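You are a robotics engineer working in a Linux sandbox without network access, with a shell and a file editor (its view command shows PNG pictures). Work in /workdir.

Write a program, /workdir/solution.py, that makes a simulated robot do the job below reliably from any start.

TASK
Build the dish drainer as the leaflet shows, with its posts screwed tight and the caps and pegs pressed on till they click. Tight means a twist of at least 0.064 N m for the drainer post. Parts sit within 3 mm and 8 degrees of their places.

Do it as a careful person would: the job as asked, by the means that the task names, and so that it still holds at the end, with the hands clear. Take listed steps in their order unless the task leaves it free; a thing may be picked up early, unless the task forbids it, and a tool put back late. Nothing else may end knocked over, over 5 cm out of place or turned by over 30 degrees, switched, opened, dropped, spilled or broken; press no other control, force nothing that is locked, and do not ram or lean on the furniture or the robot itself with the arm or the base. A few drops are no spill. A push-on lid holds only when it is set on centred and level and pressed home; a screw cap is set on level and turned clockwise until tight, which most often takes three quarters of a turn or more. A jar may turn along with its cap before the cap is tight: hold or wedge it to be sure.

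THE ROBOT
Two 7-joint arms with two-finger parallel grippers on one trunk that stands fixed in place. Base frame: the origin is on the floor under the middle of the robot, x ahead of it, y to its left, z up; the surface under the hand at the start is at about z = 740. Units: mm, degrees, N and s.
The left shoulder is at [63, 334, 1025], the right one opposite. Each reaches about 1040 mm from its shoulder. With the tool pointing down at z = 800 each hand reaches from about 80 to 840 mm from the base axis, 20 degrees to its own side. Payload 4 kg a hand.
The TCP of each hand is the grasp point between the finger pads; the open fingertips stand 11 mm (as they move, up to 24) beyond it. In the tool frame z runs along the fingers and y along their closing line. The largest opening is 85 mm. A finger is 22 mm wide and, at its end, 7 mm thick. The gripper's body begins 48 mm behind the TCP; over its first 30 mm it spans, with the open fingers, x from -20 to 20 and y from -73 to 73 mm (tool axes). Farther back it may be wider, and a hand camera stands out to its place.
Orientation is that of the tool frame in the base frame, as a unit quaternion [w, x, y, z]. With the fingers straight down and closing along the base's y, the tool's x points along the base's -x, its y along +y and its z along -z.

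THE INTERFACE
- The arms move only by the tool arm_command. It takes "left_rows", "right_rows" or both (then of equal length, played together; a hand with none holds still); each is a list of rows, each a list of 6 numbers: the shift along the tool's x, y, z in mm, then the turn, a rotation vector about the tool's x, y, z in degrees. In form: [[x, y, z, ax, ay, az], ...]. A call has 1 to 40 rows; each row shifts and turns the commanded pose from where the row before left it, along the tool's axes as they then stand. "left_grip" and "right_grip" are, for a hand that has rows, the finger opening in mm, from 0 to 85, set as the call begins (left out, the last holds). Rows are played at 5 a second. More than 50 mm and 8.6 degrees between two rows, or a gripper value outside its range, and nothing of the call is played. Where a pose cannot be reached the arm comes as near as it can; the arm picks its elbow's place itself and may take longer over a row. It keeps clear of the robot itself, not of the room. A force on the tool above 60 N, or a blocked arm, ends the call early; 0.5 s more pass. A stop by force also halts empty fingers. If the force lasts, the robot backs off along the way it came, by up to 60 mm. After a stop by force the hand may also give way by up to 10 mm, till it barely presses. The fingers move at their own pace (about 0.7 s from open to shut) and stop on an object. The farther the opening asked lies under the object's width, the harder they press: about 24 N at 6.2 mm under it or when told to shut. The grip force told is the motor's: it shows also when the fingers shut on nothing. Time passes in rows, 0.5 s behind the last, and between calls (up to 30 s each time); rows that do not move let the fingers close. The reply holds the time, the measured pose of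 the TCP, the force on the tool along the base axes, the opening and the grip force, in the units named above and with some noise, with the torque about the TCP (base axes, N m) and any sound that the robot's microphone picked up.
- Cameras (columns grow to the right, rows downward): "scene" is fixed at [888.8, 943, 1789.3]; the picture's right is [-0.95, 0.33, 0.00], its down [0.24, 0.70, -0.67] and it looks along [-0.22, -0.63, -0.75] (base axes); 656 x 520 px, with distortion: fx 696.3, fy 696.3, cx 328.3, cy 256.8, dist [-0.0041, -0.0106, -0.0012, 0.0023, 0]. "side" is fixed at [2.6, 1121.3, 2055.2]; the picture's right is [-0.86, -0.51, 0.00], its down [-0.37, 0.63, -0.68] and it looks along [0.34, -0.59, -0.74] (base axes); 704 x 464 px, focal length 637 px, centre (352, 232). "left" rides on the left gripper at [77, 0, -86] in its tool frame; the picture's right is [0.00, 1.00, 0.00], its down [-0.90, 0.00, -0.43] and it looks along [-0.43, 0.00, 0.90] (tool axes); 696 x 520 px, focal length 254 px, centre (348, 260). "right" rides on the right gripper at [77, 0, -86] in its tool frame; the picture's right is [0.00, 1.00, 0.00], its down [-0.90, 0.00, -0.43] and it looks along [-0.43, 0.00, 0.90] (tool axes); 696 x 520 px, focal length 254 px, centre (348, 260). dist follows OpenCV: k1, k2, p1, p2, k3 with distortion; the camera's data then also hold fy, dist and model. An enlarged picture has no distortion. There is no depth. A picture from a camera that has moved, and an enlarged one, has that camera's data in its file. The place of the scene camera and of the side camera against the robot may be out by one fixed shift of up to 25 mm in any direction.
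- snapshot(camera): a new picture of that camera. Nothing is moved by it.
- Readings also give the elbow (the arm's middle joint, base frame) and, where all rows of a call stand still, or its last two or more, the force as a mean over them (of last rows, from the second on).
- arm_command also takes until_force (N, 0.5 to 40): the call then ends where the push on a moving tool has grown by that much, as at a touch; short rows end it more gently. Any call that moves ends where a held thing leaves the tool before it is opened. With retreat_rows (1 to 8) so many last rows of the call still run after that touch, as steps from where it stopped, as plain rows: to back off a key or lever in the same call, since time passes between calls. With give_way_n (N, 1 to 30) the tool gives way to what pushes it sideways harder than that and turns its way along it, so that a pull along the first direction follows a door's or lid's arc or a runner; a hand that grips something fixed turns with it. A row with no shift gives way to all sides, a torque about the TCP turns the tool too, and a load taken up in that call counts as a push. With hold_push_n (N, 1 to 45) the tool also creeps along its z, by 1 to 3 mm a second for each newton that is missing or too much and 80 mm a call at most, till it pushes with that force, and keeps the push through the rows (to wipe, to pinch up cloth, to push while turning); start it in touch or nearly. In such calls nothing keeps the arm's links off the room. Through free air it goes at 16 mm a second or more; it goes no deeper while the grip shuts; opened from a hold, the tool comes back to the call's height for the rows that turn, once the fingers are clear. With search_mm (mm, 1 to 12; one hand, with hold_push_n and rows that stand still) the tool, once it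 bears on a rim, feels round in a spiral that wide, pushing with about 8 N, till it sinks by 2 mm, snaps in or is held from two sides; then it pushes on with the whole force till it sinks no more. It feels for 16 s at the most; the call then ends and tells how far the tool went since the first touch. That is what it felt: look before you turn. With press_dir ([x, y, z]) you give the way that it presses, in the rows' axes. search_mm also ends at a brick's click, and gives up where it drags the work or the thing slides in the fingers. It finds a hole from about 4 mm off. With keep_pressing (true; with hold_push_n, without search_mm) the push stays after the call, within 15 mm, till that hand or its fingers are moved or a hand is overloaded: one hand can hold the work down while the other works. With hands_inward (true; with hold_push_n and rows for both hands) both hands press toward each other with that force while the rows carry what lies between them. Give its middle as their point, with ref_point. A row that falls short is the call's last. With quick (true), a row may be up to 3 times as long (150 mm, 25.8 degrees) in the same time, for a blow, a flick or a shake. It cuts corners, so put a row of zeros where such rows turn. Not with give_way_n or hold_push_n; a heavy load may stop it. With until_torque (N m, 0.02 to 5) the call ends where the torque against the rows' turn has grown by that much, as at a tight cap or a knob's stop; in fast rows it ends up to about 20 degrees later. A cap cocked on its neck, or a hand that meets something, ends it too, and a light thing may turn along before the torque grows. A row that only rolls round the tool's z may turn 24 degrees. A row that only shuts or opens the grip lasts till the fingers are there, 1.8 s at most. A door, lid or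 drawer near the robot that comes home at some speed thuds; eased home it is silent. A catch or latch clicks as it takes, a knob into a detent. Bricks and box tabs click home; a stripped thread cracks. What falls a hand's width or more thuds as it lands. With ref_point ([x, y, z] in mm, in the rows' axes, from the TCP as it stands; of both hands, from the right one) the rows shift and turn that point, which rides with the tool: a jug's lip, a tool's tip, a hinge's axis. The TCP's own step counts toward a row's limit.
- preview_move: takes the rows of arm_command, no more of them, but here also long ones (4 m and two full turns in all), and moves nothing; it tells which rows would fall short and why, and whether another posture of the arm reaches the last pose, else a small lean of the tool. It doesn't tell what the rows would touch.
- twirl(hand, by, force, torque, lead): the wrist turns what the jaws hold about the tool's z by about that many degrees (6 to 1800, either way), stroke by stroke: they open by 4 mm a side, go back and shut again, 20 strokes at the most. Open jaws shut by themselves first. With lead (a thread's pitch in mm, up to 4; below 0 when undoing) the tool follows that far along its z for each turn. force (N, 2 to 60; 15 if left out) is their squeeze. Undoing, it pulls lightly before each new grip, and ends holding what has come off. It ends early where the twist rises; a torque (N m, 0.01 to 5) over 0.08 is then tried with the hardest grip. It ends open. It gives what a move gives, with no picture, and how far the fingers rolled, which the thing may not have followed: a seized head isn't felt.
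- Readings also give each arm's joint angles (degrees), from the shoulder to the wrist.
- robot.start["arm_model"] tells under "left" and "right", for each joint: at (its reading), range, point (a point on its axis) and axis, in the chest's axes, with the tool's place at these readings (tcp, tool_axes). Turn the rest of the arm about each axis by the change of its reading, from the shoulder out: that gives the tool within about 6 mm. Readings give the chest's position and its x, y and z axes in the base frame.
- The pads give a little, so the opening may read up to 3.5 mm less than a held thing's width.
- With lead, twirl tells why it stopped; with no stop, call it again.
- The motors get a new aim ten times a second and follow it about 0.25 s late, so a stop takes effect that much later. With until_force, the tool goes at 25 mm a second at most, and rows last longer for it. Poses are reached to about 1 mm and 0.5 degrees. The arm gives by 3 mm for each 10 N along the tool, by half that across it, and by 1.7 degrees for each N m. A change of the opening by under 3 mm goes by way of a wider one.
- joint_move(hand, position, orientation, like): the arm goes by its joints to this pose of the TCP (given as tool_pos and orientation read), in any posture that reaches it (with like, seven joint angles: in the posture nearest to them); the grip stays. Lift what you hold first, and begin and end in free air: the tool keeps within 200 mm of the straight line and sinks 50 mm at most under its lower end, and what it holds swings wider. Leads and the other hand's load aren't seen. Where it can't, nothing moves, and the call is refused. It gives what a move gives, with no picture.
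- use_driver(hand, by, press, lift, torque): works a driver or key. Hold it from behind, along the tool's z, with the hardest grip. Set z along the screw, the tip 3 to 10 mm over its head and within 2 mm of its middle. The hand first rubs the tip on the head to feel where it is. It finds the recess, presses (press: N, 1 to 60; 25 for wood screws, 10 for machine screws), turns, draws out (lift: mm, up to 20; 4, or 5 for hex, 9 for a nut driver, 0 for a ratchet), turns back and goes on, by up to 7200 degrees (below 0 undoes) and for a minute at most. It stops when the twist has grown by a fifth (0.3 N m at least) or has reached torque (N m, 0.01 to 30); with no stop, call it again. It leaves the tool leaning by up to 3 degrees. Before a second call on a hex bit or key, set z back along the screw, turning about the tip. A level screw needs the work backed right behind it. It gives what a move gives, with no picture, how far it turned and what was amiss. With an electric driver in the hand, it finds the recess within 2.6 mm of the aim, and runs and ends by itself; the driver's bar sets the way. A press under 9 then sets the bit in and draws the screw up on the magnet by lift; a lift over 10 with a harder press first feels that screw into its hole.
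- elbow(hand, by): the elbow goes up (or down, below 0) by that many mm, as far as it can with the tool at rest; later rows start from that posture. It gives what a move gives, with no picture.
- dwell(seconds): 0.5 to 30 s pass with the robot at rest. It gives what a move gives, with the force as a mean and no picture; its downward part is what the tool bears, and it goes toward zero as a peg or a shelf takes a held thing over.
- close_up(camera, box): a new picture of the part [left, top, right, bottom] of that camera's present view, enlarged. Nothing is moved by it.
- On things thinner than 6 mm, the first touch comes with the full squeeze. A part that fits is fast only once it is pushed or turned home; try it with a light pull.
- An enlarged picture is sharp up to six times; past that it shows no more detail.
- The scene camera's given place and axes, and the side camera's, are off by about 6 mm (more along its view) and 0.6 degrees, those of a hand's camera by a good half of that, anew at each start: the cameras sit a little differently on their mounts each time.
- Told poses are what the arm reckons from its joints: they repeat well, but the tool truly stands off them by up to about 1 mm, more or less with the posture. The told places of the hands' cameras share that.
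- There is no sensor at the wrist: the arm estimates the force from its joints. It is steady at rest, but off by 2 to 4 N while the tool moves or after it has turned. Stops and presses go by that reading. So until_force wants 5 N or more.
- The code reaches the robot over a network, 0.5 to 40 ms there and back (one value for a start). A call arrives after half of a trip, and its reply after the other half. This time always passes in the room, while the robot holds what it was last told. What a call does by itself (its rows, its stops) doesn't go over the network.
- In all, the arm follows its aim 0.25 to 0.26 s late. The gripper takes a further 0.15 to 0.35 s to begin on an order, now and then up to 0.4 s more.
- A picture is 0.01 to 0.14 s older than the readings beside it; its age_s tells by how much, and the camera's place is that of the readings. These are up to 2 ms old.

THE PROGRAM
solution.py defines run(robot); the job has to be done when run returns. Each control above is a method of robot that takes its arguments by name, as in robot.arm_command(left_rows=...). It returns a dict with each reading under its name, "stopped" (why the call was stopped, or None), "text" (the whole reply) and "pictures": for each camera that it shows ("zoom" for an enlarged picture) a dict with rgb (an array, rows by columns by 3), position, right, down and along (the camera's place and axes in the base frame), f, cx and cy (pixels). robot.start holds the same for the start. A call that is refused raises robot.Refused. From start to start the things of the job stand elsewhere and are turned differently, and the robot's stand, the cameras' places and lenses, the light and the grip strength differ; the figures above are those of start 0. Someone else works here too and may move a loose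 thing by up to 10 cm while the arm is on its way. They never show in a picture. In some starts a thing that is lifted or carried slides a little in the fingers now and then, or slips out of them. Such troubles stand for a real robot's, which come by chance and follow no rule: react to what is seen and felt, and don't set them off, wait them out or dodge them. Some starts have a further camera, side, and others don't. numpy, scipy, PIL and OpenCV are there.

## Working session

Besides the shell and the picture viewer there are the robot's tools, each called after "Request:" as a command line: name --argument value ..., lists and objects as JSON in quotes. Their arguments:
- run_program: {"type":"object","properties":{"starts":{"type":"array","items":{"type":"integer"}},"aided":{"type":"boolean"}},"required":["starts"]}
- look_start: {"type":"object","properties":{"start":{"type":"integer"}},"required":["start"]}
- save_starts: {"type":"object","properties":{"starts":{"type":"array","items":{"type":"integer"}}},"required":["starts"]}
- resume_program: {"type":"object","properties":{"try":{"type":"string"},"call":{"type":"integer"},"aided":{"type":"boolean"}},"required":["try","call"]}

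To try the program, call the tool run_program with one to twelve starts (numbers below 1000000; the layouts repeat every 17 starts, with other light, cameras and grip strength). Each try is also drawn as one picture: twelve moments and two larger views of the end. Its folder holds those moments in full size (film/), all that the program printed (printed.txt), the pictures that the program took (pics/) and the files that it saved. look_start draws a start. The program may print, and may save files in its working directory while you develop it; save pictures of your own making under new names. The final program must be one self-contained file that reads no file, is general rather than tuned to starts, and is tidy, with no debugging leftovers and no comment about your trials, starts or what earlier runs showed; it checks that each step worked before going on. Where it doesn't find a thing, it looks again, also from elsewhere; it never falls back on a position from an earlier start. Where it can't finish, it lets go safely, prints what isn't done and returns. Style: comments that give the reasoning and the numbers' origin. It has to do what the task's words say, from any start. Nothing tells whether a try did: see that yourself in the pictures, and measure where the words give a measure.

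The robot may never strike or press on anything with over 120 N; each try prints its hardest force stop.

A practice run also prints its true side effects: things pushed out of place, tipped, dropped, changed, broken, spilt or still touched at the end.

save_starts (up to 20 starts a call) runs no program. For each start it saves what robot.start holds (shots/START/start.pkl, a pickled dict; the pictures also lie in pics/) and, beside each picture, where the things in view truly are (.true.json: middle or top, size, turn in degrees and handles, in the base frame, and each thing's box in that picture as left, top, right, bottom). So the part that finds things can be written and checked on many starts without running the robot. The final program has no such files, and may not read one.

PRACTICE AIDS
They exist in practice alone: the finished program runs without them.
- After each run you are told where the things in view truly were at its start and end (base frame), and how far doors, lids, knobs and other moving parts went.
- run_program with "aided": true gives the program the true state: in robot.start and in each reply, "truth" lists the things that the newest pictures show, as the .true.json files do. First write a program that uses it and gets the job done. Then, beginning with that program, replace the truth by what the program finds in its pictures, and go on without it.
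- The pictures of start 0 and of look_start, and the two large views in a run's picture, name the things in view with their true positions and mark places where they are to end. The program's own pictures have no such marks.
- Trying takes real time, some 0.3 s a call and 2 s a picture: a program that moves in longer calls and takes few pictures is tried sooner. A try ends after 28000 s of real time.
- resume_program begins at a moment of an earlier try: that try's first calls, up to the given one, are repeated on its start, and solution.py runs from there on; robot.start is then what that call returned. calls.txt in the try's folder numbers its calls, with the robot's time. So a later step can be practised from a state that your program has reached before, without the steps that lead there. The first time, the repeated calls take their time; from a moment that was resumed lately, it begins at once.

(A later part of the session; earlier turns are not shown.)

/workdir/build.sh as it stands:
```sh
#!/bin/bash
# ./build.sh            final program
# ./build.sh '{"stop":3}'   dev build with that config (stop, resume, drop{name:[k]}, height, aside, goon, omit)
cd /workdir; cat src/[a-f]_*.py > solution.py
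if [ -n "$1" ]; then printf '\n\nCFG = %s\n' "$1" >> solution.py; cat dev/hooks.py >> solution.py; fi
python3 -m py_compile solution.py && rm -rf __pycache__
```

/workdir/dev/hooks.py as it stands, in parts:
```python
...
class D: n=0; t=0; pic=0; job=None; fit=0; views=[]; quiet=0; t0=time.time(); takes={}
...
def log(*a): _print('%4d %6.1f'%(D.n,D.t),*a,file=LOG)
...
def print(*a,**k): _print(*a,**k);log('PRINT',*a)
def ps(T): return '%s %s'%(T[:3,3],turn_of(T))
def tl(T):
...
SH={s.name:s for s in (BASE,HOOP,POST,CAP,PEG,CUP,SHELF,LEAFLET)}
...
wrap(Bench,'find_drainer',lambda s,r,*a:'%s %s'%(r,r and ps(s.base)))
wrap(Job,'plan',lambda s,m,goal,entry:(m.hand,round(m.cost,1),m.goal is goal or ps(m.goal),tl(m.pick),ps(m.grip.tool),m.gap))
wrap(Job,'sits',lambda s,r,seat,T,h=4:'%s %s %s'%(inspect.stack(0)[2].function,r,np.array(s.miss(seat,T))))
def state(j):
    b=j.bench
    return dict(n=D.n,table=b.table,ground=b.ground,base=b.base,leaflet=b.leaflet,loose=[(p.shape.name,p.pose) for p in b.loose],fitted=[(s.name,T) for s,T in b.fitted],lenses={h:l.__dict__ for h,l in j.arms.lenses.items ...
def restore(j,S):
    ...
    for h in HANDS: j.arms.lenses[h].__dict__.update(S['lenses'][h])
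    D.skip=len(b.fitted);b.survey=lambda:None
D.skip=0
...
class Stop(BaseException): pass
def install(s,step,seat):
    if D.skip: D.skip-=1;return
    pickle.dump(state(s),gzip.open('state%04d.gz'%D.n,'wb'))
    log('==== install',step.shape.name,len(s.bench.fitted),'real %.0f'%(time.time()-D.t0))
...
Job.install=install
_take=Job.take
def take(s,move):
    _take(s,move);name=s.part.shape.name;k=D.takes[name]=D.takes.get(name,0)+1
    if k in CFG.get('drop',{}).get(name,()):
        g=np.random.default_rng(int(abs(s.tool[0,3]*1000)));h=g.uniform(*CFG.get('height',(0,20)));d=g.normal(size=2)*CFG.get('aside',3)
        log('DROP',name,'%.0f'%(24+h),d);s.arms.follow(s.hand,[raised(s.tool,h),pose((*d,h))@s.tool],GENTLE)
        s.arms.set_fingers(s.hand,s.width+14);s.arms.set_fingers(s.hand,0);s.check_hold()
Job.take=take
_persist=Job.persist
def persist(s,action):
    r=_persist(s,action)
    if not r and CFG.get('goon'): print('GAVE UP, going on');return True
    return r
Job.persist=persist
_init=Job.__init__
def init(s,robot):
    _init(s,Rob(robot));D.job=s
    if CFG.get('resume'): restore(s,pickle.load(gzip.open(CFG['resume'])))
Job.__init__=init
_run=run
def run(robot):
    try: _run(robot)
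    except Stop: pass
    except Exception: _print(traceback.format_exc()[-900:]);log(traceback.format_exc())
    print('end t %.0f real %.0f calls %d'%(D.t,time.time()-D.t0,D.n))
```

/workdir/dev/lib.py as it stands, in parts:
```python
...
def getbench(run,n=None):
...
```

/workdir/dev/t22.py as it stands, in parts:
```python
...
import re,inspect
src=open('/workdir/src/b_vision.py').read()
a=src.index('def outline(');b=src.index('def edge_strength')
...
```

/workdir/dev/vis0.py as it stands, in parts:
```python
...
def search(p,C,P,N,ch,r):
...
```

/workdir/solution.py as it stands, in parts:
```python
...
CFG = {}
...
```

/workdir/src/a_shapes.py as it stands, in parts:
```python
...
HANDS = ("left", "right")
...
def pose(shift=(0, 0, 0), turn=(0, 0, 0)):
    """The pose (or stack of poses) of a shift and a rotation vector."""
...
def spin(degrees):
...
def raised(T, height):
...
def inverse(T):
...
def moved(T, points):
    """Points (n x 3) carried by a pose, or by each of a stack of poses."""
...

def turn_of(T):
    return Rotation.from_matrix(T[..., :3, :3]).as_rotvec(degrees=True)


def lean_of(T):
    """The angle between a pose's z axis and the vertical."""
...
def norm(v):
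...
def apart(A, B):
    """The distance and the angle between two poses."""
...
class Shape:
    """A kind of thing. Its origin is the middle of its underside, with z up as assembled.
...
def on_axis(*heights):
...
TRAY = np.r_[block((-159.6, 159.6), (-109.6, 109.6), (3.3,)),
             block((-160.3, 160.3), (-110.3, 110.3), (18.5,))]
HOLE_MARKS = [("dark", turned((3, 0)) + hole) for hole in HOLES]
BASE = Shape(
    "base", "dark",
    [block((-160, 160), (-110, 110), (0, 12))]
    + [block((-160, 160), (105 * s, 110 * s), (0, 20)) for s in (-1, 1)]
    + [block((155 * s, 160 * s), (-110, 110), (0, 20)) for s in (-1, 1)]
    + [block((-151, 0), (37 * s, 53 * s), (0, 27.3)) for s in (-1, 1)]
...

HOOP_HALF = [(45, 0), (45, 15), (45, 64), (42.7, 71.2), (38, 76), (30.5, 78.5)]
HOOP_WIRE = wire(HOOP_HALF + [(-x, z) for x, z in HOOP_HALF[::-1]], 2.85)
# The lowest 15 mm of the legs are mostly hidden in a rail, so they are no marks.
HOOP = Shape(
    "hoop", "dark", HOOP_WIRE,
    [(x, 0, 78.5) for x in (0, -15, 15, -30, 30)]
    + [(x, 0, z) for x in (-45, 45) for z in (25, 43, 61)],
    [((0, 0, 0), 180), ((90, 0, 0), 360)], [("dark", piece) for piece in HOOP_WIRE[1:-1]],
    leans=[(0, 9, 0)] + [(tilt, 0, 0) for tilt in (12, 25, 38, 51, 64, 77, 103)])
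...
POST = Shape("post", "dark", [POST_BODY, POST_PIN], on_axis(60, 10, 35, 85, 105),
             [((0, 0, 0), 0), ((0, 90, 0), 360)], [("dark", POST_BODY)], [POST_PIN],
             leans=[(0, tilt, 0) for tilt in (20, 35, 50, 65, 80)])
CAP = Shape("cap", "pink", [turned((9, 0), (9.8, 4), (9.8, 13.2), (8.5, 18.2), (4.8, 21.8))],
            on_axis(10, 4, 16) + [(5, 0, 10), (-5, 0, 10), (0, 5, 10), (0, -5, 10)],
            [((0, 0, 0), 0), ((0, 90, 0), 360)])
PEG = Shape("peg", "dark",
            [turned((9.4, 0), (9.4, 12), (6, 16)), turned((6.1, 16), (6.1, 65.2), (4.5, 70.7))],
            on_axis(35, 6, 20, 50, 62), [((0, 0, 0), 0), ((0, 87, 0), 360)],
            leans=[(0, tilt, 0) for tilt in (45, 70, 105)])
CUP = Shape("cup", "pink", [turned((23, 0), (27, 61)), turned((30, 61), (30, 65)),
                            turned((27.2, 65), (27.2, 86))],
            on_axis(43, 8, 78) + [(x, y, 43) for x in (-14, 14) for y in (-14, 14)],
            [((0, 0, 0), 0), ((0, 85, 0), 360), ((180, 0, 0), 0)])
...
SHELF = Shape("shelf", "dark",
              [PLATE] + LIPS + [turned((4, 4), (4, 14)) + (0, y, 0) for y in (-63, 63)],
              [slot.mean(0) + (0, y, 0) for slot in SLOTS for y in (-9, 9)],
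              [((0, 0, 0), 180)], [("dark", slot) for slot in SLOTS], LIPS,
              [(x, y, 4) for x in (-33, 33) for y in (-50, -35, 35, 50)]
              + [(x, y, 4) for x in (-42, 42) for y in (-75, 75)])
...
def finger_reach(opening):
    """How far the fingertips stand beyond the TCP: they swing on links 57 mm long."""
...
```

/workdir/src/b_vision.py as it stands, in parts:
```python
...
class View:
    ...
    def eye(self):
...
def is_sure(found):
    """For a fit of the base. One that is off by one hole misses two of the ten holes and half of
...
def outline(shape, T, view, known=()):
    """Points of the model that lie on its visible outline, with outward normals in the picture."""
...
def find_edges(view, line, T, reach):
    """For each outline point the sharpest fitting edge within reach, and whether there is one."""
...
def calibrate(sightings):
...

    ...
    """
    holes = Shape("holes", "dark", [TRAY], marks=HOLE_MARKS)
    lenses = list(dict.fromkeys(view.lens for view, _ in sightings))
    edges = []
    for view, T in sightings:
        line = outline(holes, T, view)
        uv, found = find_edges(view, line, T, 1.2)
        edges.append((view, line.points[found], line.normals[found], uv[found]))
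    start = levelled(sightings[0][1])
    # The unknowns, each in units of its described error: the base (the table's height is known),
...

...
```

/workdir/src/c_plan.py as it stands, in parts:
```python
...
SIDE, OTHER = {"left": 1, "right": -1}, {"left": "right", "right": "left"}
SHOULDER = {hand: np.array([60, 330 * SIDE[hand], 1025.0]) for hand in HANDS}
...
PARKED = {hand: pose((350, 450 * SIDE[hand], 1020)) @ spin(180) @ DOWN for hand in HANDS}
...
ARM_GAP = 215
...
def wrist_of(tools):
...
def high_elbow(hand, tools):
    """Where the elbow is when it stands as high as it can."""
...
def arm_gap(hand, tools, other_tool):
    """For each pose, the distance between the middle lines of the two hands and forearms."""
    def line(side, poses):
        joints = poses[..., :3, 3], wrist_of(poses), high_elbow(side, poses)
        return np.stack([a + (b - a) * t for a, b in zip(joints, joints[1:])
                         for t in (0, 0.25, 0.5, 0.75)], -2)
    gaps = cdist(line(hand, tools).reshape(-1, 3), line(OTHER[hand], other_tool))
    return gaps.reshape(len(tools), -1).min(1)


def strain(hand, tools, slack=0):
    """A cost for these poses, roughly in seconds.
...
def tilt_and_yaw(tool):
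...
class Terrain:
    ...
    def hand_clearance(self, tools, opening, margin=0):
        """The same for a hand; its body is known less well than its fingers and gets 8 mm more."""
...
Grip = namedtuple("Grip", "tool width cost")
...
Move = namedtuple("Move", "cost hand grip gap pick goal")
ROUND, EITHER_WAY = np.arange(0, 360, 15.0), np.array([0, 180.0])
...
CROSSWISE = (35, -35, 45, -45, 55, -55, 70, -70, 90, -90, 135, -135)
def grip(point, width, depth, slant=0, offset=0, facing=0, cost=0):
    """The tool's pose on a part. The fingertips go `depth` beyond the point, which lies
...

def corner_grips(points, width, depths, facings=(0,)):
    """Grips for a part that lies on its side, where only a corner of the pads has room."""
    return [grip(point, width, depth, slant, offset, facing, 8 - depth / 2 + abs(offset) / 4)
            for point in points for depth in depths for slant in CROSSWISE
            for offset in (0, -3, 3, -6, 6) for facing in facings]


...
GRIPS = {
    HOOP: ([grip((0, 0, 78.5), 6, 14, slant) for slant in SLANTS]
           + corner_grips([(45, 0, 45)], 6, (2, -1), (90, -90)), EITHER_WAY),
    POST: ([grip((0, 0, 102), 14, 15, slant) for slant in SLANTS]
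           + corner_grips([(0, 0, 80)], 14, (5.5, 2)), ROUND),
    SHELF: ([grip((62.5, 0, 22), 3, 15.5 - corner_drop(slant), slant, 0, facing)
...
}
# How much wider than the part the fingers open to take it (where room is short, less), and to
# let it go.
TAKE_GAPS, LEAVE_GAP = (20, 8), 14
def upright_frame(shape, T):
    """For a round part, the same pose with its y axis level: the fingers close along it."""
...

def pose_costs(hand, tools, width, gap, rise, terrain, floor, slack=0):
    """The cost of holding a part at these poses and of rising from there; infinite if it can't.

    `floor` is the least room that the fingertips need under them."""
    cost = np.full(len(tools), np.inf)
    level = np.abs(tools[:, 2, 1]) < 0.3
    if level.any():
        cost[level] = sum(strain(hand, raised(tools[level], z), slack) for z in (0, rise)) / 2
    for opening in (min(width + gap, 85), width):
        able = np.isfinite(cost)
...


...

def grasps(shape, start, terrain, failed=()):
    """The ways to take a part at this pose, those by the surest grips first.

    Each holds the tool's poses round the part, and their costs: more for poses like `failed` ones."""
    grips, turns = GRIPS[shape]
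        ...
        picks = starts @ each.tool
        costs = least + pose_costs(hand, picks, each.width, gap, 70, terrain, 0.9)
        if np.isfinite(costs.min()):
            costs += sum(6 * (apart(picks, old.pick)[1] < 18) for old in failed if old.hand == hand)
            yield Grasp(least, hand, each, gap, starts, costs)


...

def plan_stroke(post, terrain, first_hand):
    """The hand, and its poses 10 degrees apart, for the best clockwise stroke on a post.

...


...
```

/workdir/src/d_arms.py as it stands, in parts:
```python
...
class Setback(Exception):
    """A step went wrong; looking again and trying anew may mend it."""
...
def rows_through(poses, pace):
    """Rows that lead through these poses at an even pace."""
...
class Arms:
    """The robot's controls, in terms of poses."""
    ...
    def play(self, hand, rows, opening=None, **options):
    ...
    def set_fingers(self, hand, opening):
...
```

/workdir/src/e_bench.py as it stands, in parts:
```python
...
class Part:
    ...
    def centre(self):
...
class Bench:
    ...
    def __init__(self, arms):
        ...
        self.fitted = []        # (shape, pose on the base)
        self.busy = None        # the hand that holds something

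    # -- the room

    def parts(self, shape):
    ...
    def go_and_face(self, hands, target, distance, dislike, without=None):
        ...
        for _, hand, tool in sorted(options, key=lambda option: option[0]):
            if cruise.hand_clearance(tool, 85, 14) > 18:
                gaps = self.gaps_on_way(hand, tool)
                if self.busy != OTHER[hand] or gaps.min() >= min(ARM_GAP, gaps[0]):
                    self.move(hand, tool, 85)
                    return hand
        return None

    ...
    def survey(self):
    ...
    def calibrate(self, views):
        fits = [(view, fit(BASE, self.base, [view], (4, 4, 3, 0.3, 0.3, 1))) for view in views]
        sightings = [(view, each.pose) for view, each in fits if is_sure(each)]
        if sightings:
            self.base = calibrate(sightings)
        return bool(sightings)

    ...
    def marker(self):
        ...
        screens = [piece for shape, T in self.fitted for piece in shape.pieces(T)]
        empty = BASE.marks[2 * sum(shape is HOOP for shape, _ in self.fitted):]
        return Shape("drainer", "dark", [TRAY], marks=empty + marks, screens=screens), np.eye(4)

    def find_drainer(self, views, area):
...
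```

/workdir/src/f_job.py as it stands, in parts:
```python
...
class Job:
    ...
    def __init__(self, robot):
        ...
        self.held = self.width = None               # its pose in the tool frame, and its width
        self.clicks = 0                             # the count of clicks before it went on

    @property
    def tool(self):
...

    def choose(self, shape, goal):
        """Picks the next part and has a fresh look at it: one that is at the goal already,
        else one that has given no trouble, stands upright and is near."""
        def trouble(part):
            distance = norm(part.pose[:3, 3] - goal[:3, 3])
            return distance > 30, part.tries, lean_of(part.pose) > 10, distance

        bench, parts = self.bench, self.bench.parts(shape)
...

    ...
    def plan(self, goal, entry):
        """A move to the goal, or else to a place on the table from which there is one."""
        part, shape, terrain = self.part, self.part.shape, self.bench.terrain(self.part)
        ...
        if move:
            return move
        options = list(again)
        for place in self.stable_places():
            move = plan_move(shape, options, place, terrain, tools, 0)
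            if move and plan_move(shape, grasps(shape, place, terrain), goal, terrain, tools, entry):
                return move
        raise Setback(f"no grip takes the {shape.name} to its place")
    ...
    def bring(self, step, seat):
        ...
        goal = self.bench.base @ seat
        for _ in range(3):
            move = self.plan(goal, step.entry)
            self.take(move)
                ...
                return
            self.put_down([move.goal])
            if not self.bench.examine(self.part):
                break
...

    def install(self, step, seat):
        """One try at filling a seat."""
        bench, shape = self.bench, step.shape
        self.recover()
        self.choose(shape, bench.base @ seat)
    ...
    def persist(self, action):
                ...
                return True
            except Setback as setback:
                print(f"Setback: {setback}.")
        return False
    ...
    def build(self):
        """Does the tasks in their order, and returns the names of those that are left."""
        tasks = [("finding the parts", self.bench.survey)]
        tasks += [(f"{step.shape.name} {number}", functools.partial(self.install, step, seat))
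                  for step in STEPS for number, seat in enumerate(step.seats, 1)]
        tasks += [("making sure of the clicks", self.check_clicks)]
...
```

```bash
cd /workdir; python3 - <<'E'
import re,glob,collections
S=collections.defaultdict(list)
for f in glob.glob('runs/015*/log.txt'):
    for l in open(f):
        m=re.search(r'fit#\d+ (\S+) (\S+) \[.*?\] a([\d.]+) n(\d+)',l)
        if m and m[1]!='slid': S[m[1],m[2]].append((float(m[3]),int(m[4])))
for k in sorted(S):
    a=sorted(S[k]);print(k,len(a),' '.join('%.2f/%d'%x for x in a[:14]))
E
grep -h "> examine\|find " runs/015_start21/log.txt | cut -c1-170 | tail -22; python3 dev/lg.py 015_start21 600 660 | cut -c1-190
```

```text
('base_in', 'drainer') 144 0.69/138 0.70/144 0.70/214 0.72/141 0.72/148 0.73/229 0.73/231 0.74/36 0.74/156 0.75/133 0.75/184 0.77/85 0.77/114 0.77/146
('base_in', 'shelf') 16 0.90/209 0.94/287 0.94/391 0.95/233 0.96/176 0.96/377 0.98/296 0.98/471 0.99/84 0.99/186 0.99/232 0.99/255 0.99/530 1.00/145
('calibrate', 'base') 100 0.00/0 0.00/0 0.00/0 0.00/0 0.00/0 0.00/0 0.00/0 0.00/0 0.00/0 0.00/0 0.00/0 0.00/0 0.00/0 0.00/0
('confirm', 'cup') 1 0.59/115
('confirm', 'hoop') 14 0.64/162 0.76/184 0.85/177 0.88/177 0.88/190 0.91/189 0.91/190 0.91/208 0.92/200 0.92/207 0.93/214 0.94/213 0.94/217 0.95/223
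('confirm', 'post') 8 0.82/92 0.83/92 0.86/97 0.87/97 0.94/111 0.95/87 0.96/112 0.97/104
('confirm', 'shelf') 2 0.96/479 0.98/467
('examine', 'cap') 5 0.64/42 0.97/68 0.98/75 0.98/84 1.00/67
('examine', 'cup') 2 0.80/241 0.90/220
('examine', 'hoop') 29 0.11/30 0.20/42 0.62/226 0.68/254 0.73/219 0.82/306 0.83/311 0.85/315 0.85/320 0.86/321 0.86/323 0.87/323 0.87/326 0.87/327
('examine', 'peg') 2 0.98/90 0.99/94
('examine', 'post') 11 0.08/4 0.92/83 0.93/81 0.94/80 0.96/88 0.97/68 0.97/88 0.98/89 0.99/86 0.99/91 1.00/74
('examine', 'shelf') 2 0.95/606 0.97/664
('look_at_held', 'cap') 4 0.65/33 0.73/47 0.83/39 0.83/47
('look_at_held', 'cup') 1 0.80/150
('look_at_held', 'hoop') 28 0.68/98 0.73/115 0.74/116 0.76/96 0.76/110 0.78/97 0.78/102 0.83/106 0.87/141 0.88/135 0.89/135 0.89/140 0.90/116 0.90/128
('look_at_held', 'peg') 2 0.97/62 1.00/33
('look_at_held', 'post') 16 0.83/72 0.85/45 0.88/72 0.90/82 0.91/81 0.92/79 0.92/79 0.92/84 0.93/55 0.93/84 0.94/80 0.94/88 0.95/84 0.98/92
('look_at_held', 'shelf') 4 0.59/270 0.96/391 0.96/492 0.99/435
('map_table', 'leaflet') 6 0.59/210 0.61/228 0.63/214 0.70/104 0.76/102 0.78/89
('take', 'cap') 5 0.99/49 0.99/50 1.00/48 1.00/48 1.00/49
('take', 'cup') 1 0.93/125
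('take', 'hoop') 15 0.97/112 0.97/142 0.97/151 0.97/151 0.97/152 0.98/136 0.98/143 0.98/144 0.98/146 0.98/146 0.98/146 0.98/147 0.98/149 0.98/149
('take', 'peg') 2 0.90/81 0.95/56
('take', 'post') 9 0.85/47 0.87/39 0.94/53 0.95/54 0.96/53 0.97/54 0.97/57 0.99/58 0.99/59
('take', 'shelf') 2 0.99/391 0.99/396
 101  138.0   find peg False [3, 6, 11, 14] 6s a0.82 n224 c[ 640.6 -310.6  775.4] lean 0 | a0.68 n144 c[ 239.8 -350.8  776.6] lean 0
 107  172.3   > examine True hoop c[405.7 156.  788.7] lean 0 yaw 0 
 142  209.4   find hoop True [139, 142] 5s a0.81 n226 c[ 265.2 -103.8  786.5] lean 1
 142  209.4   > examine True hoop c[ 265.2 -103.8  786.5] lean 0 yaw 108 
 148  220.2   > examine True hoop c[404.8 198.1 788.7] lean 0 yaw 0 
 181  254.9   > examine True hoop c[404.9 239.5 788.7] lean 0 yaw -0 
 214  290.1   > examine True hoop c[405.  281.6 788.7] lean 0 yaw -0 
 249  327.1   > examine True hoop c[405.  323.9 788.7] lean 0 yaw -0 
 284  364.6   > examine True post c[524.6 157.6 812. ] lean 0 yaw -2 
 349  479.7   > examine True post c[525.1 212.4 812. ] lean 0 yaw 1 
 418  597.5   > examine True post c[524.8 267.4 812. ] lean 0 yaw 0 
 487  722.3   > examine True post c[524.7 322.6 812. ] lean 0 yaw 1 
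 551  835.7   > examine True shelf c[ 387.1 -345.4  767.2] lean 0 yaw 77 
 589  878.7   > examine True cap c[575.9 269.6 750.9] lean 0 yaw -1 
 619  916.5   > examine True cap c[312.  195.  759.4] lean 3 yaw -11 
 648  953.6   > examine True cap c[244.1 106.5 750. ] lean 88 yaw -83 
 669  989.9   > examine True cap c[ 535.6 -194.   749.8] lean 90 yaw 177 
 717 1058.6   > examine True cap c[328.6 396.1 750.9] lean 0 yaw -1 
 749 1097.1   > examine True peg c[ 640.5 -310.   775.4] lean 0 yaw -1 
 780 1139.3   > examine True peg c[ 239.6 -350.4  775.4] lean 0 yaw 0 
 810 1178.5   > examine True cup c[ 528.3 -487.5  791. ] lean 0 yaw -1 
 840 1213.7   > examine True cup c[484.4 -34.  851.9] lean 0 yaw 18 
605  fit#205 look_at_held cap [604, 605] a0.73 n47 c [557. -103. 921.6] lean 0.5 d [-0.2 -0.2 0.5] [-0.1 -0.1 0. ]
605  fit#206 slid cap [604, 605] a0.74 n48 c [557. -103. 921.6] lean 0.6 d [-0.2 -0.2 0.5] [-0.2 -0.3 0. ]
609 l lower/insert 9 [560.5 -96.2 902.7] y-117 t[-18. 9.] F [-0.6, 0.7, 2.8] w 19.3 27.0
610 l press/insert 10 {'hold_push_n': 20} [560.2 -96.1 898. ] y-117 t[-18. 9.] F [-3.3, 3.3, 20.2] w 18.5 26.6 !! heard: snap
611 l set_fingers/let_go 1 {'left_grip': 33.0} [560.1 -96.1 897.8] y-117 t[-18. 9.] F [0.7, 0.0, -0.3] w 32.8 0.1
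613 ==== install cap 11 real 1804
619  fit#209 examine cap [616, 619] a0.97 n68 c [312. 195. 758.5] lean 3.1 d [-0.4 0.3 -0.4] [-0.1 1.9 -0.4]
619  > examine True cap c[312. 195. 759.4] lean 3 yaw -11
619  > sits install False [232.6 -123.5 3.1]
619  > plan ('left', (2.8), True, '[316. 196.2 776.7] y-167 t[-4. 13.]', '[-3.3 0. 28.5] [0. 170. 0.]', 20) 0s
623  fit#210 take cap [623] a1.00 n48 c [312.9 195.5 759.3] lean 3.1 d [0.9 0.4 -0.1] [0.1 0. 0.1]
625 l lower/take 7 [316.9 196.2 776.3] y-167 t[-3. 13.] F [-1.1, 0.7, 2.8] w 39.2 0.0
626 l set_fingers/take 1 {'left_grip': 0.0} [316.8 196.1 777. ] y-167 t[-4. 13.] F [-1.1, 0.8, 2.6] w 18.5 27.1
627 l take/take 5 [317.5 196. 800.9] y-167 t[-4. 13.] F [-1.1, -0.3, 1.2] w 18.5 26.8
635  fit#213 look_at_held cap [634, 635] a0.83 n39 c [504.1 64.6 921.2] lean 0.3 d [0.3 -0.2 0.8] [0.2 -0. -0. ]
637 l lower/insert 9 [505.8 61.6 913. ] y116 t[9. 4.] F [-1.3, -0.2, 0.2] w 18.5 26.6 !! stop7: TOUCH
638 l press/insert 10 {'hold_push_n': 8, 'search_mm': 4} [505.5 61. 901.5] y116 t[10. 5.] F [0.7, -0.6, 0.2] w 18.5 26.8 !! the left tool went since the first touch: [-0.3, -0.6, -11.4] | he
639 l set_fingers/let_go 1 {'left_grip': 33.0} [505.4 61.1 901.4] y116 t[10. 5.] F [0.0, 0.7, -0.3] w 33.6 0.1
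640 ==== install cap 12 real 1883
648  fit#214 examine cap [645, 648] a0.64 n42 c [243.6 105.5 746.6] lean 7.4 d [-2.1 -2. -5.6] [-4.9 -7.6 1.3]
648  > examine True cap c[244.1 106.5 750. ] lean 88 yaw -83
648  > sits install False [327. -122.2 88.2]
648  > plan ('right', (10.1), '[543.5 -186.6 749.8] [90.7 52.4 -90.7]', '[243.2 105.3 770.9] y-127 t[-1. 1.]', '[-20.8 0. 13. ] [0. 90. 0.]', 20) 8s
652  fit#215 take cap [652] a0.99 n50 c [244.6 107.3 749.9] lean 88.2 d [0.5 0.8 -0.1] [0. -0. 0.1]
654 r lower/take 6 [243.5 106.3 771.3] y-127 t[-1. 1.] F [0.0, 0.5, -0.8] w 39.2 0.1
655 r set_fingers/take 1 {'right_grip': 0.0} [243.5 106.4 771.3] y-127 t[-1. 1.] F [0.1, -0.1, -0.9] w 17.9 26.2
656 r take/take 5 [243.3 106.7 795.4] y-127 t[-1. 1.] F [0.2, 1.7, -2.3] w 17.9 26.9
660 r lower/put_down 9 [542.2 -199.8 771. ] y-120 t[8. 14.] F [-0.9, -0.1, 1.8] w 17.9 26.7
```

```bash
cd /workdir; cp -r src tmp/src_015; python3 - <<'E'
def sub(p,*pairs):
    p='src/'+p;s=open(p).read()
    for a,b in pairs:
        assert s.count(a)==1,(p,a,s.count(a))
        s=s.replace(a,b)
    open(p,'w').write(s)
sub('a_shapes.py',('''def turn_of(T):''','''def combined(*stacks):
    """Every product of one pose from each stack."""
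    return functools.reduce(lambda A, B: (A[:, None] @ B).reshape(-1, 4, 4), stacks)


def turn_of(T):'''))
sub('b_vision.py',('''        line = outline(holes, T, view)
        uv, found = find_edges(view, line, T, 1.2)
        edges.append((view, line.points[found], line.normals[found], uv[found]))
''','''        line = outline(HOLES_ALONE, T, view)
        uv, found = find_edges(view, line, T, 1.2)
        edges.append((view, line.points[found], line.normals[found], uv[found]))
'''),('''    holes = Shape("holes", "dark", [TRAY], marks=HOLE_MARKS)
''',''))
sub('a_shapes.py',('''
HOOP_HALF =''','''HOLES_ALONE = Shape("holes", "dark", [TRAY], marks=HOLE_MARKS)

HOOP_HALF ='''))
sub('e_bench.py',('''        sightings = [(view, each.pose) for view, each in fits if is_sure(each)]
''','''        sightings = [(view, each.pose) for view, each in fits
                     if is_sure(each) and len(outline(HOLES_ALONE, each.pose, view).points) > 20]
'''),
('''        self.busy = None        # the hand that holds something
''','''        self.busy = None        # the hand that holds something
        self.unreached = []     # (hand, pose) of viewpoints that an arm failed to get to
'''),
('''            if cruise.hand_clearance(tool, 85, 14) > 18:
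                gaps = self.gaps_on_way(hand, tool)
                if self.busy != OTHER[hand] or gaps.min() >= min(ARM_GAP, gaps[0]):
                    self.move(hand, tool, 85)
                    return hand
''','''            if cruise.hand_clearance(tool, 85, 14) > 18 and all(
                    side != hand or apart(tool, old)[0] > 100 for side, old in self.unreached):
                gaps = self.gaps_on_way(hand, tool)
                if self.busy != OTHER[hand] or gaps.min() >= min(ARM_GAP, gaps[0]):
                    self.unreached.append((hand, tool))
                    self.move(hand, tool, 85)
                    self.unreached.pop()
                    return hand
'''),
('''        empty = BASE.marks[2 * sum(shape is HOOP for shape, _ in self.fitted):]
        return Shape("drainer", "dark", [TRAY], marks=empty + marks, screens=screens), np.eye(4)
''','''        marks += [(colour, piece) for colour, piece in BASE.marks if piece is TRAY
                  or all(abs(piece[0, 0] - T[0, 3]) > 10 for _, T in self.fitted)]
        return Shape("drainer", "dark", [TRAY], marks=marks, screens=screens), np.eye(4)
'''))
sub('c_plan.py',('''    """For each pose, the distance between the middle lines of the two hands and forearms."""
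    def line(side, poses):
        joints = poses[..., :3, 3], wrist_of(poses), high_elbow(side, poses)
        return np.stack([a + (b - a) * t for a, b in zip(joints, joints[1:])
                         for t in (0, 0.25, 0.5, 0.75)], -2)
    gaps = cdist(line(hand, tools).reshape(-1, 3), line(OTHER[hand], other_tool))
    return gaps.reshape(len(tools), -1).min(1)
''','''    """For each pose, the distance between the middle lines of the two arms.

    An upper arm has no camera and swings less than the rest, so it may come 50 mm nearer."""
    def line(side, poses):
        joints = poses[..., :3, 3], wrist_of(poses), high_elbow(side, poses), SHOULDER[side]
        return np.stack([a + (b - a) * t for a, b in zip(joints, joints[1:])
                         for t in (0, 0.25, 0.5, 0.75)], -2)
    gaps = cdist(line(hand, tools).reshape(-1, 3), line(OTHER[hand], other_tool))
    slim = 50 * (np.arange(12) > 8)
    return (gaps.reshape(len(tools), 12, 12) + slim + slim[:, None]).min((1, 2))
'''),
('''def corner_grips(points, width, depths, facings=(0,)):
    """Grips for a part that lies on its side, where only a corner of the pads has room."""
    return [grip(point, width, depth, slant, offset, facing, 8 - depth / 2 + abs(offset) / 4)
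            for point in points for depth in depths for slant in CROSSWISE
            for offset in (0, -3, 3, -6, 6) for facing in facings]
''','''def corner_grips(points, width, depths, offsets=(0, -3, 3, -6, 6), facings=(0,)):
    """Grips for a part that lies on its side, where only a corner of the pads has room."""
    return [grip(point, width, depth, slant, offset, facing, 8 - depth / 2 + abs(offset) / 4)
            for point in points for depth in depths for slant in CROSSWISE
            for offset in offsets for facing in facings]
'''),
('''           + corner_grips([(45, 0, 45)], 6, (2, -1), (90, -90)), EITHER_WAY),''',
 '''           + corner_grips([(45, 0, 52)], 6, (8, 2), (0, -9, 9), (90, -90)), EITHER_WAY),'''),
('''# How much wider than the part''','''

def rod_grips(spots, width, depths, turns=ROUND):
    """For each depth, a stack of grips at any slant all round these spots, whose z is a rod's axis."""
    slants = pose(turn=[(0, side * slant, 0) for side in (-1, 1) for slant in range(10, 180, 20)])
    return [Grip(combined(spots, spin(turns), slants, grip((0, 0, 0), width, depth).tool), width,
                 8 - depth / 2) for depth in depths]


def stacked(shape):
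    grips, turns = GRIPS[shape]
    return [each._replace(tool=spin(turns) @ each.tool) for each in grips]


# Grips that need only lift a part out from where it has fallen, each a stack of poses.
RESCUE_GRIPS = {
    HOOP: rod_grips(np.r_[pose([(x, 0, z) for x in (-45, 45) for z in range(8, 65, 14)]),
                          pose([(x, 0, 78.5) for x in range(-26, 27, 13)], (0, 90, 0))], 6, (10, 5, 2.8)),
    POST: rod_grips(pose(on_axis(*range(12, 101, 11))), 14, (12, 6, 3)),
    SHELF: rod_grips(pose([(x, y, 22) for x in (-62.5, 62.5) for y in range(-50, 51, 25)], (90, 0, 0)),
                     3, (12, 7), np.array([90, -90])),
    CAP: stacked(CAP) + rod_grips(pose(on_axis(10)), 19, (8, 5, 3)),
    PEG: rod_grips(pose(on_axis(26, 35, 44, 53, 62)), 12, (12, 6, 3)),
    CUP: stacked(CUP) + rod_grips(pose(on_axis(25, 40, 76)), 53, (14, 7)),
}
# How much wider than the part'''),
('''def pose_costs(hand, tools, width, gap, rise, terrain, floor, slack=0):
    """The cost of holding a part at these poses and of rising from there; infinite if it can't.

    `floor` is the least room that the fingertips need under them."""
    cost = np.full(len(tools), np.inf)
    level = np.abs(tools[:, 2, 1]) < 0.3
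    if level.any():
        cost[level] = sum(strain(hand, raised(tools[level], z), slack) for z in (0, rise)) / 2
''','''def pose_costs(hand, tools, width, gap, rise, terrain, floor, slack=0, askew=0.3):
    """The cost of holding a part at these poses and of rising from there; infinite if it can't.

    `floor` is the least room that the fingertips need under them, and `askew` the sine of the
    steepest slope of their closing line."""
    cost = np.full(len(tools), np.inf)
    able = (np.abs(tools[:, 2, 1]) < askew) & (tools[:, 2, 2] < -0.5)
    if able.any():
        cost[able] = sum(strain(hand, raised(tools[able], z), slack) for z in (0, rise)) / 2
'''),
('''def grasps(shape, start, terrain, failed=()):''','''def pick_costs(hand, picks, width, gap, terrain, failed, askew=0.3):
    """The fingertips may just touch the table. Poses like those that have failed cost more."""
    costs = (TAKE_GAPS[0] - gap) / 4 + pose_costs(hand, picks, width, gap, 70, terrain, -0.1, 0, askew)
    for old in failed:
        distance, angle = apart(picks, old.pick)
        costs += 6 * (old.hand == hand) * (distance < 15) * (angle < 18)
    return costs


def grasps(shape, start, terrain, failed=()):'''),
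('''    Each holds the tool's poses round the part, and their costs: more for poses like `failed` ones."""''','''    Each holds the tool's poses round the part, and their costs."""'''),
('''        costs = least + pose_costs(hand, picks, each.width, gap, 70, terrain, 0.9)
        if np.isfinite(costs.min()):
            costs += sum(6 * (apart(picks, old.pick)[1] < 18) for old in failed if old.hand == hand)
''','''        costs = each.cost + pick_costs(hand, picks, each.width, gap, terrain, failed)
        if np.isfinite(costs.min()):
'''),
('''def plan_stroke(''','''def plan_rescue(shape, start, terrain, failed):
    """A move with no goal, by the best grasp there is on a part that lies awkwardly, or None."""
    best = None
    for each, gap, hand in itertools.product(RESCUE_GRIPS[shape], TAKE_GAPS, HANDS):
        picks = upright_frame(shape, start) @ each.tool
        # A part that is held far from its middle may swing round between the pads.
        tips = moved(picks, [(0, 0, finger_reach(each.width))])[:, 0]
        costs = (each.cost + norm(tips - shape.centre(start)) / 20
                 + pick_costs(hand, picks, each.width, gap, terrain, failed, 0.75))
        if costs.min() < (best.cost if best else np.inf):
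            best = Move(costs.min(), hand, each, gap, picks[costs.argmin()], None)
    return best


def plan_stroke('''))
sub('f_job.py',
('''        """A move to the goal, or else to a place on the table from which there is one."""''',
 '''        """A move to the goal, else to a place on the table from which there is one, else just out."""'''),
('''                return move
        raise Setback(f"no grip takes the {shape.name} to its place")
''','''                return move
        move = plan_rescue(shape, part.pose, terrain, part.failed)
        if move is None:
            raise Setback(f"the fingers can't get at the {shape.name}")
        return move
'''),
('''        for _ in range(3):
            move = self.plan(goal, step.entry)''','''        for _ in range(4):
            move = self.plan(goal, step.entry)'''),
('''            self.put_down([move.goal])
            if not''','''            if move.goal is None:
                self.set_aside()
            else:
                self.put_down([move.goal])
            if not'''),
('''        self.clicks = 0                             # the count of clicks before it went on
''','''        self.clicks = 0                             # the count of clicks before it went on
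        self.seats = {}                             # for each shape, in the order of filling
'''),
('''    def choose(self, shape, goal):''','''    def prepare(self):
        """Seats are filled from the far end on, so that little is carried over what is fitted."""
        self.bench.survey()
        for shape, seats, *_ in STEPS:
            ends = self.bench.base @ np.array([seats[0], seats[-1]])
            first, last = sum((norm(ends[:, :3, 3] - part.centre) for part in self.bench.parts(shape)),
                              np.zeros(2))
            self.seats[shape] = seats if first >= last else seats[::-1]

    def choose(self, shape, goal):'''),
('''    def install(self, step, seat):
        """One try at filling a seat."""
        bench, shape = self.bench, step.shape
''','''    def install(self, step, number):
        """One try at filling a seat."""
        bench, shape, seat = self.bench, step.shape, self.seats[step.shape][number]
'''),
('''        tasks = [("finding the parts", self.bench.survey)]
        tasks += [(f"{step.shape.name} {number}", functools.partial(self.install, step, seat))
                  for step in STEPS for number, seat in enumerate(step.seats, 1)]''',
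'''        tasks = [("finding the parts", self.prepare)]
        tasks += [(f"{step.shape.name} {number + 1}", functools.partial(self.install, step, number))
                  for step in STEPS for number in range(len(step.seats))]'''),
('''            except Setback as setback:
                print(f"Setback: {setback}.")''','''            # The other two come from sums on a picture that shows nothing to work on.
            except (Setback, ValueError, cv2.error) as setback:
                print(f"Setback: {setback}.")'''))
E
cat > dev/t31.py <<'E'
exec(open('/workdir/dev/lib.py').read())
class A:
    def tool(s,h): return PARKED[h]
def mkjob(b):
    j=Job.__new__(Job);j.bench=b;j.arms=A();return j
def desc(m,goal): 
    t,y=tilt_and_yaw(m.pick);return '%s cost %.1f %s pick %s yaw %.0f tilt %.0f gap %d'%(m.hand,m.cost,'direct' if m.goal is goal else 'rescue' if m.goal is None else 'relay',m.pick[:3,3],y,norm(t),m.gap)
if __name__=='__main__':
  b=getbench('015_start31',251);j=mkjob(b)
  j.part=b.parts(HOOP)[0];goal=b.base@STEPS[0].seats[4]
  t=time.time();m=j.plan(goal,15.3);print(desc(m,goal),time.time()-t)
  for P in j.stable_places()[::5]:
    j.part.pose=P;t=time.time();m=j.plan(goal,15.3);print(P[:3,3],desc(m,goal),'%.0fs'%(time.time()-t), m.grip.tool[:3,3] if m.goal is not None else '')
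E
time python3 dev/t31.py
```

```text
right cost 9.5 rescue pick [586.13 -49.86 786.2 ] yaw -168 tilt 23 gap 20 0.808417558670044
[750.   282.68 742.85] left cost 11.8 relay pick [705.   230.68 764.82] yaw -90 tilt 0 gap 20 1s [ 45.   -21.97  52.  ]
[785.23 262.34 742.85] right cost 27.7 direct pick [713.17 272.7  766.01] yaw -150 tilt 35 gap 20 0s [ 45.   -23.16  57.23]
[485.23 407.66 742.85] left cost 10.6 relay pick [462.69 472.63 764.82] yaw 150 tilt 0 gap 20 2s [ 45.   -21.97  52.  ]
[582.   387.32 742.85] left cost 12.4 relay pick [627.   439.32 764.82] yaw 90 tilt 0 gap 20 2s [ 45.   -21.97  52.  ]
[680.77 347.66 742.85] left cost 14.7 relay pick [748.31 334.69 764.82] yaw -150 tilt 0 gap 20 2s [ 45.   -21.97  52.  ]Traceback (most recent call last):
  File "/workdir/dev/t31.py", line 13, in <module>
    j.part.pose=P;t=time.time();m=j.plan(goal,15.3);print(P[:3,3],desc(m,goal),'%.0fs'%(time.time()-t), m.grip.tool[:3,3] if m.goal is not None else '')
                                  ~~~~~~^^^^^^^^^^^
  File "/workdir/src/f_job.py", line 118, in plan
    raise Setback(f"the fingers can't get at the {shape.name}")
Setback: the fingers can't get at the hoop

real	0m10.456s
user	0m10.238s
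sys	0m0.172s
```

```bash
cd /workdir; cat dev/t24.py
```

```text
exec(open('/workdir/dev/t14.py').read().split("for s in map")[0])
def bench_of(s):
    b=Bench(None);b.ground[:]=TABLE;xy=CORNER+CELL*np.moveaxis(np.indices(GRID),0,-1)
    b.table=((xy[...,0]>200)&(xy[...,0]<950)&(np.abs(xy[...,1])<650)).astype(np.uint8)
    for t in truth(s):
        c=np.array(t['centre'])
        if 'base' in t['name']: b.base=pose((*c[:2],740))@spin(t['yaw'])
        for sh in (HOOP,POST,CAP,SHELF,CUP):
            if sh.name in t['name']:
                R=spin(t['yaw']+(90 if sh is HOOP else 0))@pose(turn=(0,t['tilt'] if t['tilt']>45 else 0,0))
                T=pose(c)@R@pose(-sh.middle);T=sh.set_down(T,t['foot_top_z'][0]);b.loose.append(Part(sh,T))
    return b
if __name__=='__main__' and sys.argv[0].endswith('t24.py'):
  for s in map(int,sys.argv[1:]):
    b=bench_of(s);j=Job.__new__(Job);j.arms=A();j.bench=b;print('== start',s,b.base[:2,3],yaw_of(b.base).round())
    for step in STEPS:
        out=[]
        for seat in step.seats:
            goal=b.base@seat;ps=b.parts(step.shape)
            if not ps:
                if step.shape is PEG:
                    b.loose.append(Part(PEG,pose((300,-520,740))));ps=b.parts(PEG)
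                else: print('none',step.shape.name);continue
            part=min(ps,key=lambda e:(lean_of(e.pose)>10,norm(e.centre-goal[:3,3])));t=time.time()
            try:
                j.part=part;m=j.plan(goal,step.entry);o='%s %.1f %s'%(m.hand[0],m.cost,tl(m.pick))+(' LYING' if lean_of(part.pose)>45 else '')
                if m.goal is not goal: o+=' RELAY%s l%.0f'%(m.goal[:2,3].round(),lean_of(m.goal))
                else: o+=' >'+tl(plan_place(m.hand,m.pick,part.shape,inverse(m.pick)@part.pose,m.grip.width,[goal],b.terrain(part),step.entry))
            except Setback as e: o='FAIL %s l%.0f'%(part.centre.round(),lean_of(part.pose))
            if step.shape is POST:
                part.pose=goal;h,st=plan_stroke(goal,b.terrain(part),m.hand);o+=' S:%s %d %s'%(h[0],len(st),tl(st[0]))
            if time.time()-t>4: o+=' %.0fs'%(time.time()-t)
            out.append(o);b.loose.remove(part);b.fitted.append((step.shape,seat))
        import re
        odd=[x for x in out if re.search(r'FAIL|RELAY|LYING|t[3-9]\d|\ds$|S:.*t[1-9]|S:. \d ',x)]
        if odd: print('  ',step.shape.name,' | '.join(odd))
```

```bash
cd /workdir; python3 - <<'E'
def sub(p,*pairs):
    s=open(p).read()
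    for a,b in pairs:
        assert s.count(a)==1,(p,a,s.count(a))
        s=s.replace(a,b)
    open(p,'w').write(s)
sub('src/f_job.py',('''        """Picks the next part and has a fresh look at it: one that is at the goal already,
        else one that has given no trouble, stands upright and is near."""
        def trouble(part):
            distance = norm(part.pose[:3, 3] - goal[:3, 3])
            return distance > 30, part.tries, lean_of(part.pose) > 10, distance
''','''        """Picks the next part and has a fresh look at it: one that is at the goal already or in
        the way on the drainer, else one that has given no trouble, stands upright and is near."""
        def trouble(part):
            distance = norm(part.pose[:3, 3] - goal[:3, 3])
            in_the_way = (np.abs(moved(inverse(bench.base), [part.centre])) < (170, 120, 250)).all()
            return distance > 30, part.tries - 2 * in_the_way, lean_of(part.pose) > 10, distance
'''))
s=open('dev/hooks.py').read()
a=s.index('_take=Job.take');b=s.index('_persist=Job.persist')
s=s[:a]+'''_take=Job.take
D.pending=None;D.dropped=set()
def take(s,move):
    _take(s,move);key=(s.part.shape.name,D.number)
    if D.number in CFG.get('drop',{}).get(key[0],()) and key not in D.dropped:
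        D.dropped.add(key);g=np.random.default_rng([int(abs(s.tool[0,3]*1000)),CFG.get('seed',0)]);D.pending=int(g.integers(*CFG.get('rows',(1,14))))
Job.take=take
_follow=Arms.follow
def follow(s,hand,poses,pace,opening=None,rest=0):
    j=D.job
    if D.pending is not None and j.bench.busy==hand:
        rows=rows_through(np.array([s.tool(hand),*poses]),pace)
        if len(rows)>D.pending:
            k,D.pending=D.pending,None
            if k: s.play(hand,rows[:k])
            log('DROP',j.part.shape.name,'at',j.part.shape.centre(s.tool(hand)@j.held))
            s.play(hand,rows[k:k+4],j.width+7);s.set_fingers(hand,0)
            raise Setback('injected drop')
        D.pending-=len(rows)
    return _follow(s,hand,poses,pace,opening,rest)
Arms.follow=follow
_let=Job.let_go
def let_go(s): D.pending=None;_let(s)
Job.let_go=let_go
'''+s[b:]
s=s.replace('def install(s,step,seat):\n','def install(s,step,seat):\n    D.number=seat\n')
s=s.replace('''def persist(s,action):
    r=_persist(s,action)''','''def persist(s,action):
    def act():
        try: action()
        except (ValueError,cv2.error): print('FAULT',traceback.format_exc()[-700:]);raise
    r=_persist(s,act)''')
s=s.replace("clicks=j.arms.clicks)","clicks=j.arms.clicks,seats={k.name:v for k,v in j.seats.items()})")
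s=s.replace("D.skip=len(b.fitted);b.survey=lambda:None","D.skip=len(b.fitted);j.prepare=lambda:None;j.seats={SH[k]:v for k,v in S['seats'].items()} if 'seats' in S else {t.shape:t.seats for t in STEPS}")
s=s.replace("m.goal is goal or ps(m.goal),tl(m.pick),ps(m.grip.tool),m.gap","m.goal is goal or ('RESCUE' if m.goal is None else ps(m.goal)),tl(m.pick),ps(inverse(s.part.pose)@m.pick),m.gap")
open('dev/hooks.py','w').write(s)
E
./build.sh '{"drop":{"hoop":[1,4],"post":[1,3],"shelf":[0],"cap":[0,3],"peg":[1],"cup":[0]},"goon":1}'; cat dev/mock.py | head -70; timeout 550 python3 dev/mock.py ok /workdir/runs/015_start21/state0101.gz 2>&1 | tail -20; ls runs/015_start21/*.gz | head -2
```

```text
# runs the dev build on an ideal robot with grey pictures; vision is faked unless 'blind'
import sys,os,pickle,gzip
os.makedirs('/workdir/tmp/mock',exist_ok=True);os.chdir('/workdir/tmp/mock')
exec(open('/workdir/solution.py').read())
mode=sys.argv[1]
class R:
    class Refused(Exception): pass
    def __init__(s):
        s.T={h:PARKED[h].copy() for h in HANDS};s.w={h:85. for h in HANDS};s.t=0;s.start=s.rep()
    def rep(s,text='',stopped=None):
        r=dict(t=s.t,text=text,stopped=stopped)
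        for h,T in s.T.items():
            x,y,z,w=Rotation.from_matrix(T[:3,:3]).as_quat()
            r|={h+'_tool_pos':T[:3,3].tolist(),h+'_orientation':[w,x,y,z],h+'_gripper_width':s.w[h],h+'_finger_force':0,h+'_contact_force':[0,0,0],h+'_joint angles':[0]*6+[posture(h,T).roll],h+'_elbow':high_elbow(h,T).tolist()}
        return r
    def arm_command(s,**k):
        text=''
        for h in HANDS:
            if h+'_rows' in k:
                assert 1<=len(k[h+'_rows'])<=40
                for row in k[h+'_rows']:
                    q=3 if k.get('quick') else 1
                    assert norm(np.array(row[:3]))<=50*q and norm(np.array(row[3:]))<=8.6*q,row
                    s.T[h]=s.T[h]@pose(row[:3],row[3:]);s.t+=.2
                if h+'_grip' in k:
                    j=D.job;s.w[h]=max(k[h+'_grip'],j.width if j.bench.busy==h else 14 if k[h+'_grip']<10 and j.part and j.part.shape is POST else 0)
                    if mode=='slip' and np.random.rand()<.1: s.w[h]=k[h+'_grip']
                if k.get('hold_push_n',0)>=(20 if np.random.rand()<.5 else 30) and D.job.part.shape in CLICKING: text='heard: snap'
        s.t+=.5;return s.rep(text)
    def twirl(s,**k): return s.rep('rose to the torque')
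    def elbow(s,**k): return s.rep()
    def snapshot(s,camera,box=None):
        e=s.T[camera]@CAMERA;p=dict(rgb=np.full((520,696,3),100,np.uint8),f=254.,cx=348,cy=260,right=e[:3,0],down=e[:3,1],along=e[:3,2])
        return dict(text='',pictures={camera:p,'zoom':p})
    close_up=snapshot
if mode!='blind':
    CFG['resume']=sys.argv[2]
    def fit(shape,guess,views,spread,axes=None,known=()): return Fit(guess,.9,100,90)
    def refit_cap(f,v): return f
    def pin_end(T,v): return T
elif len(sys.argv)>2: CFG['resume']=sys.argv[2]
run(R())
Setback: injected drop.
Setback: injected drop.
Setback: injected drop.
Setback: injected drop.
Setback: injected drop.
Setback: injected drop.
Setback: injected drop.
Setback: injected drop.
Setback: injected drop.
The dish drainer is built.
end t 1035 real 21 calls 1018
runs/015_start21/state0101.gz
runs/015_start21/state0142.gz
```

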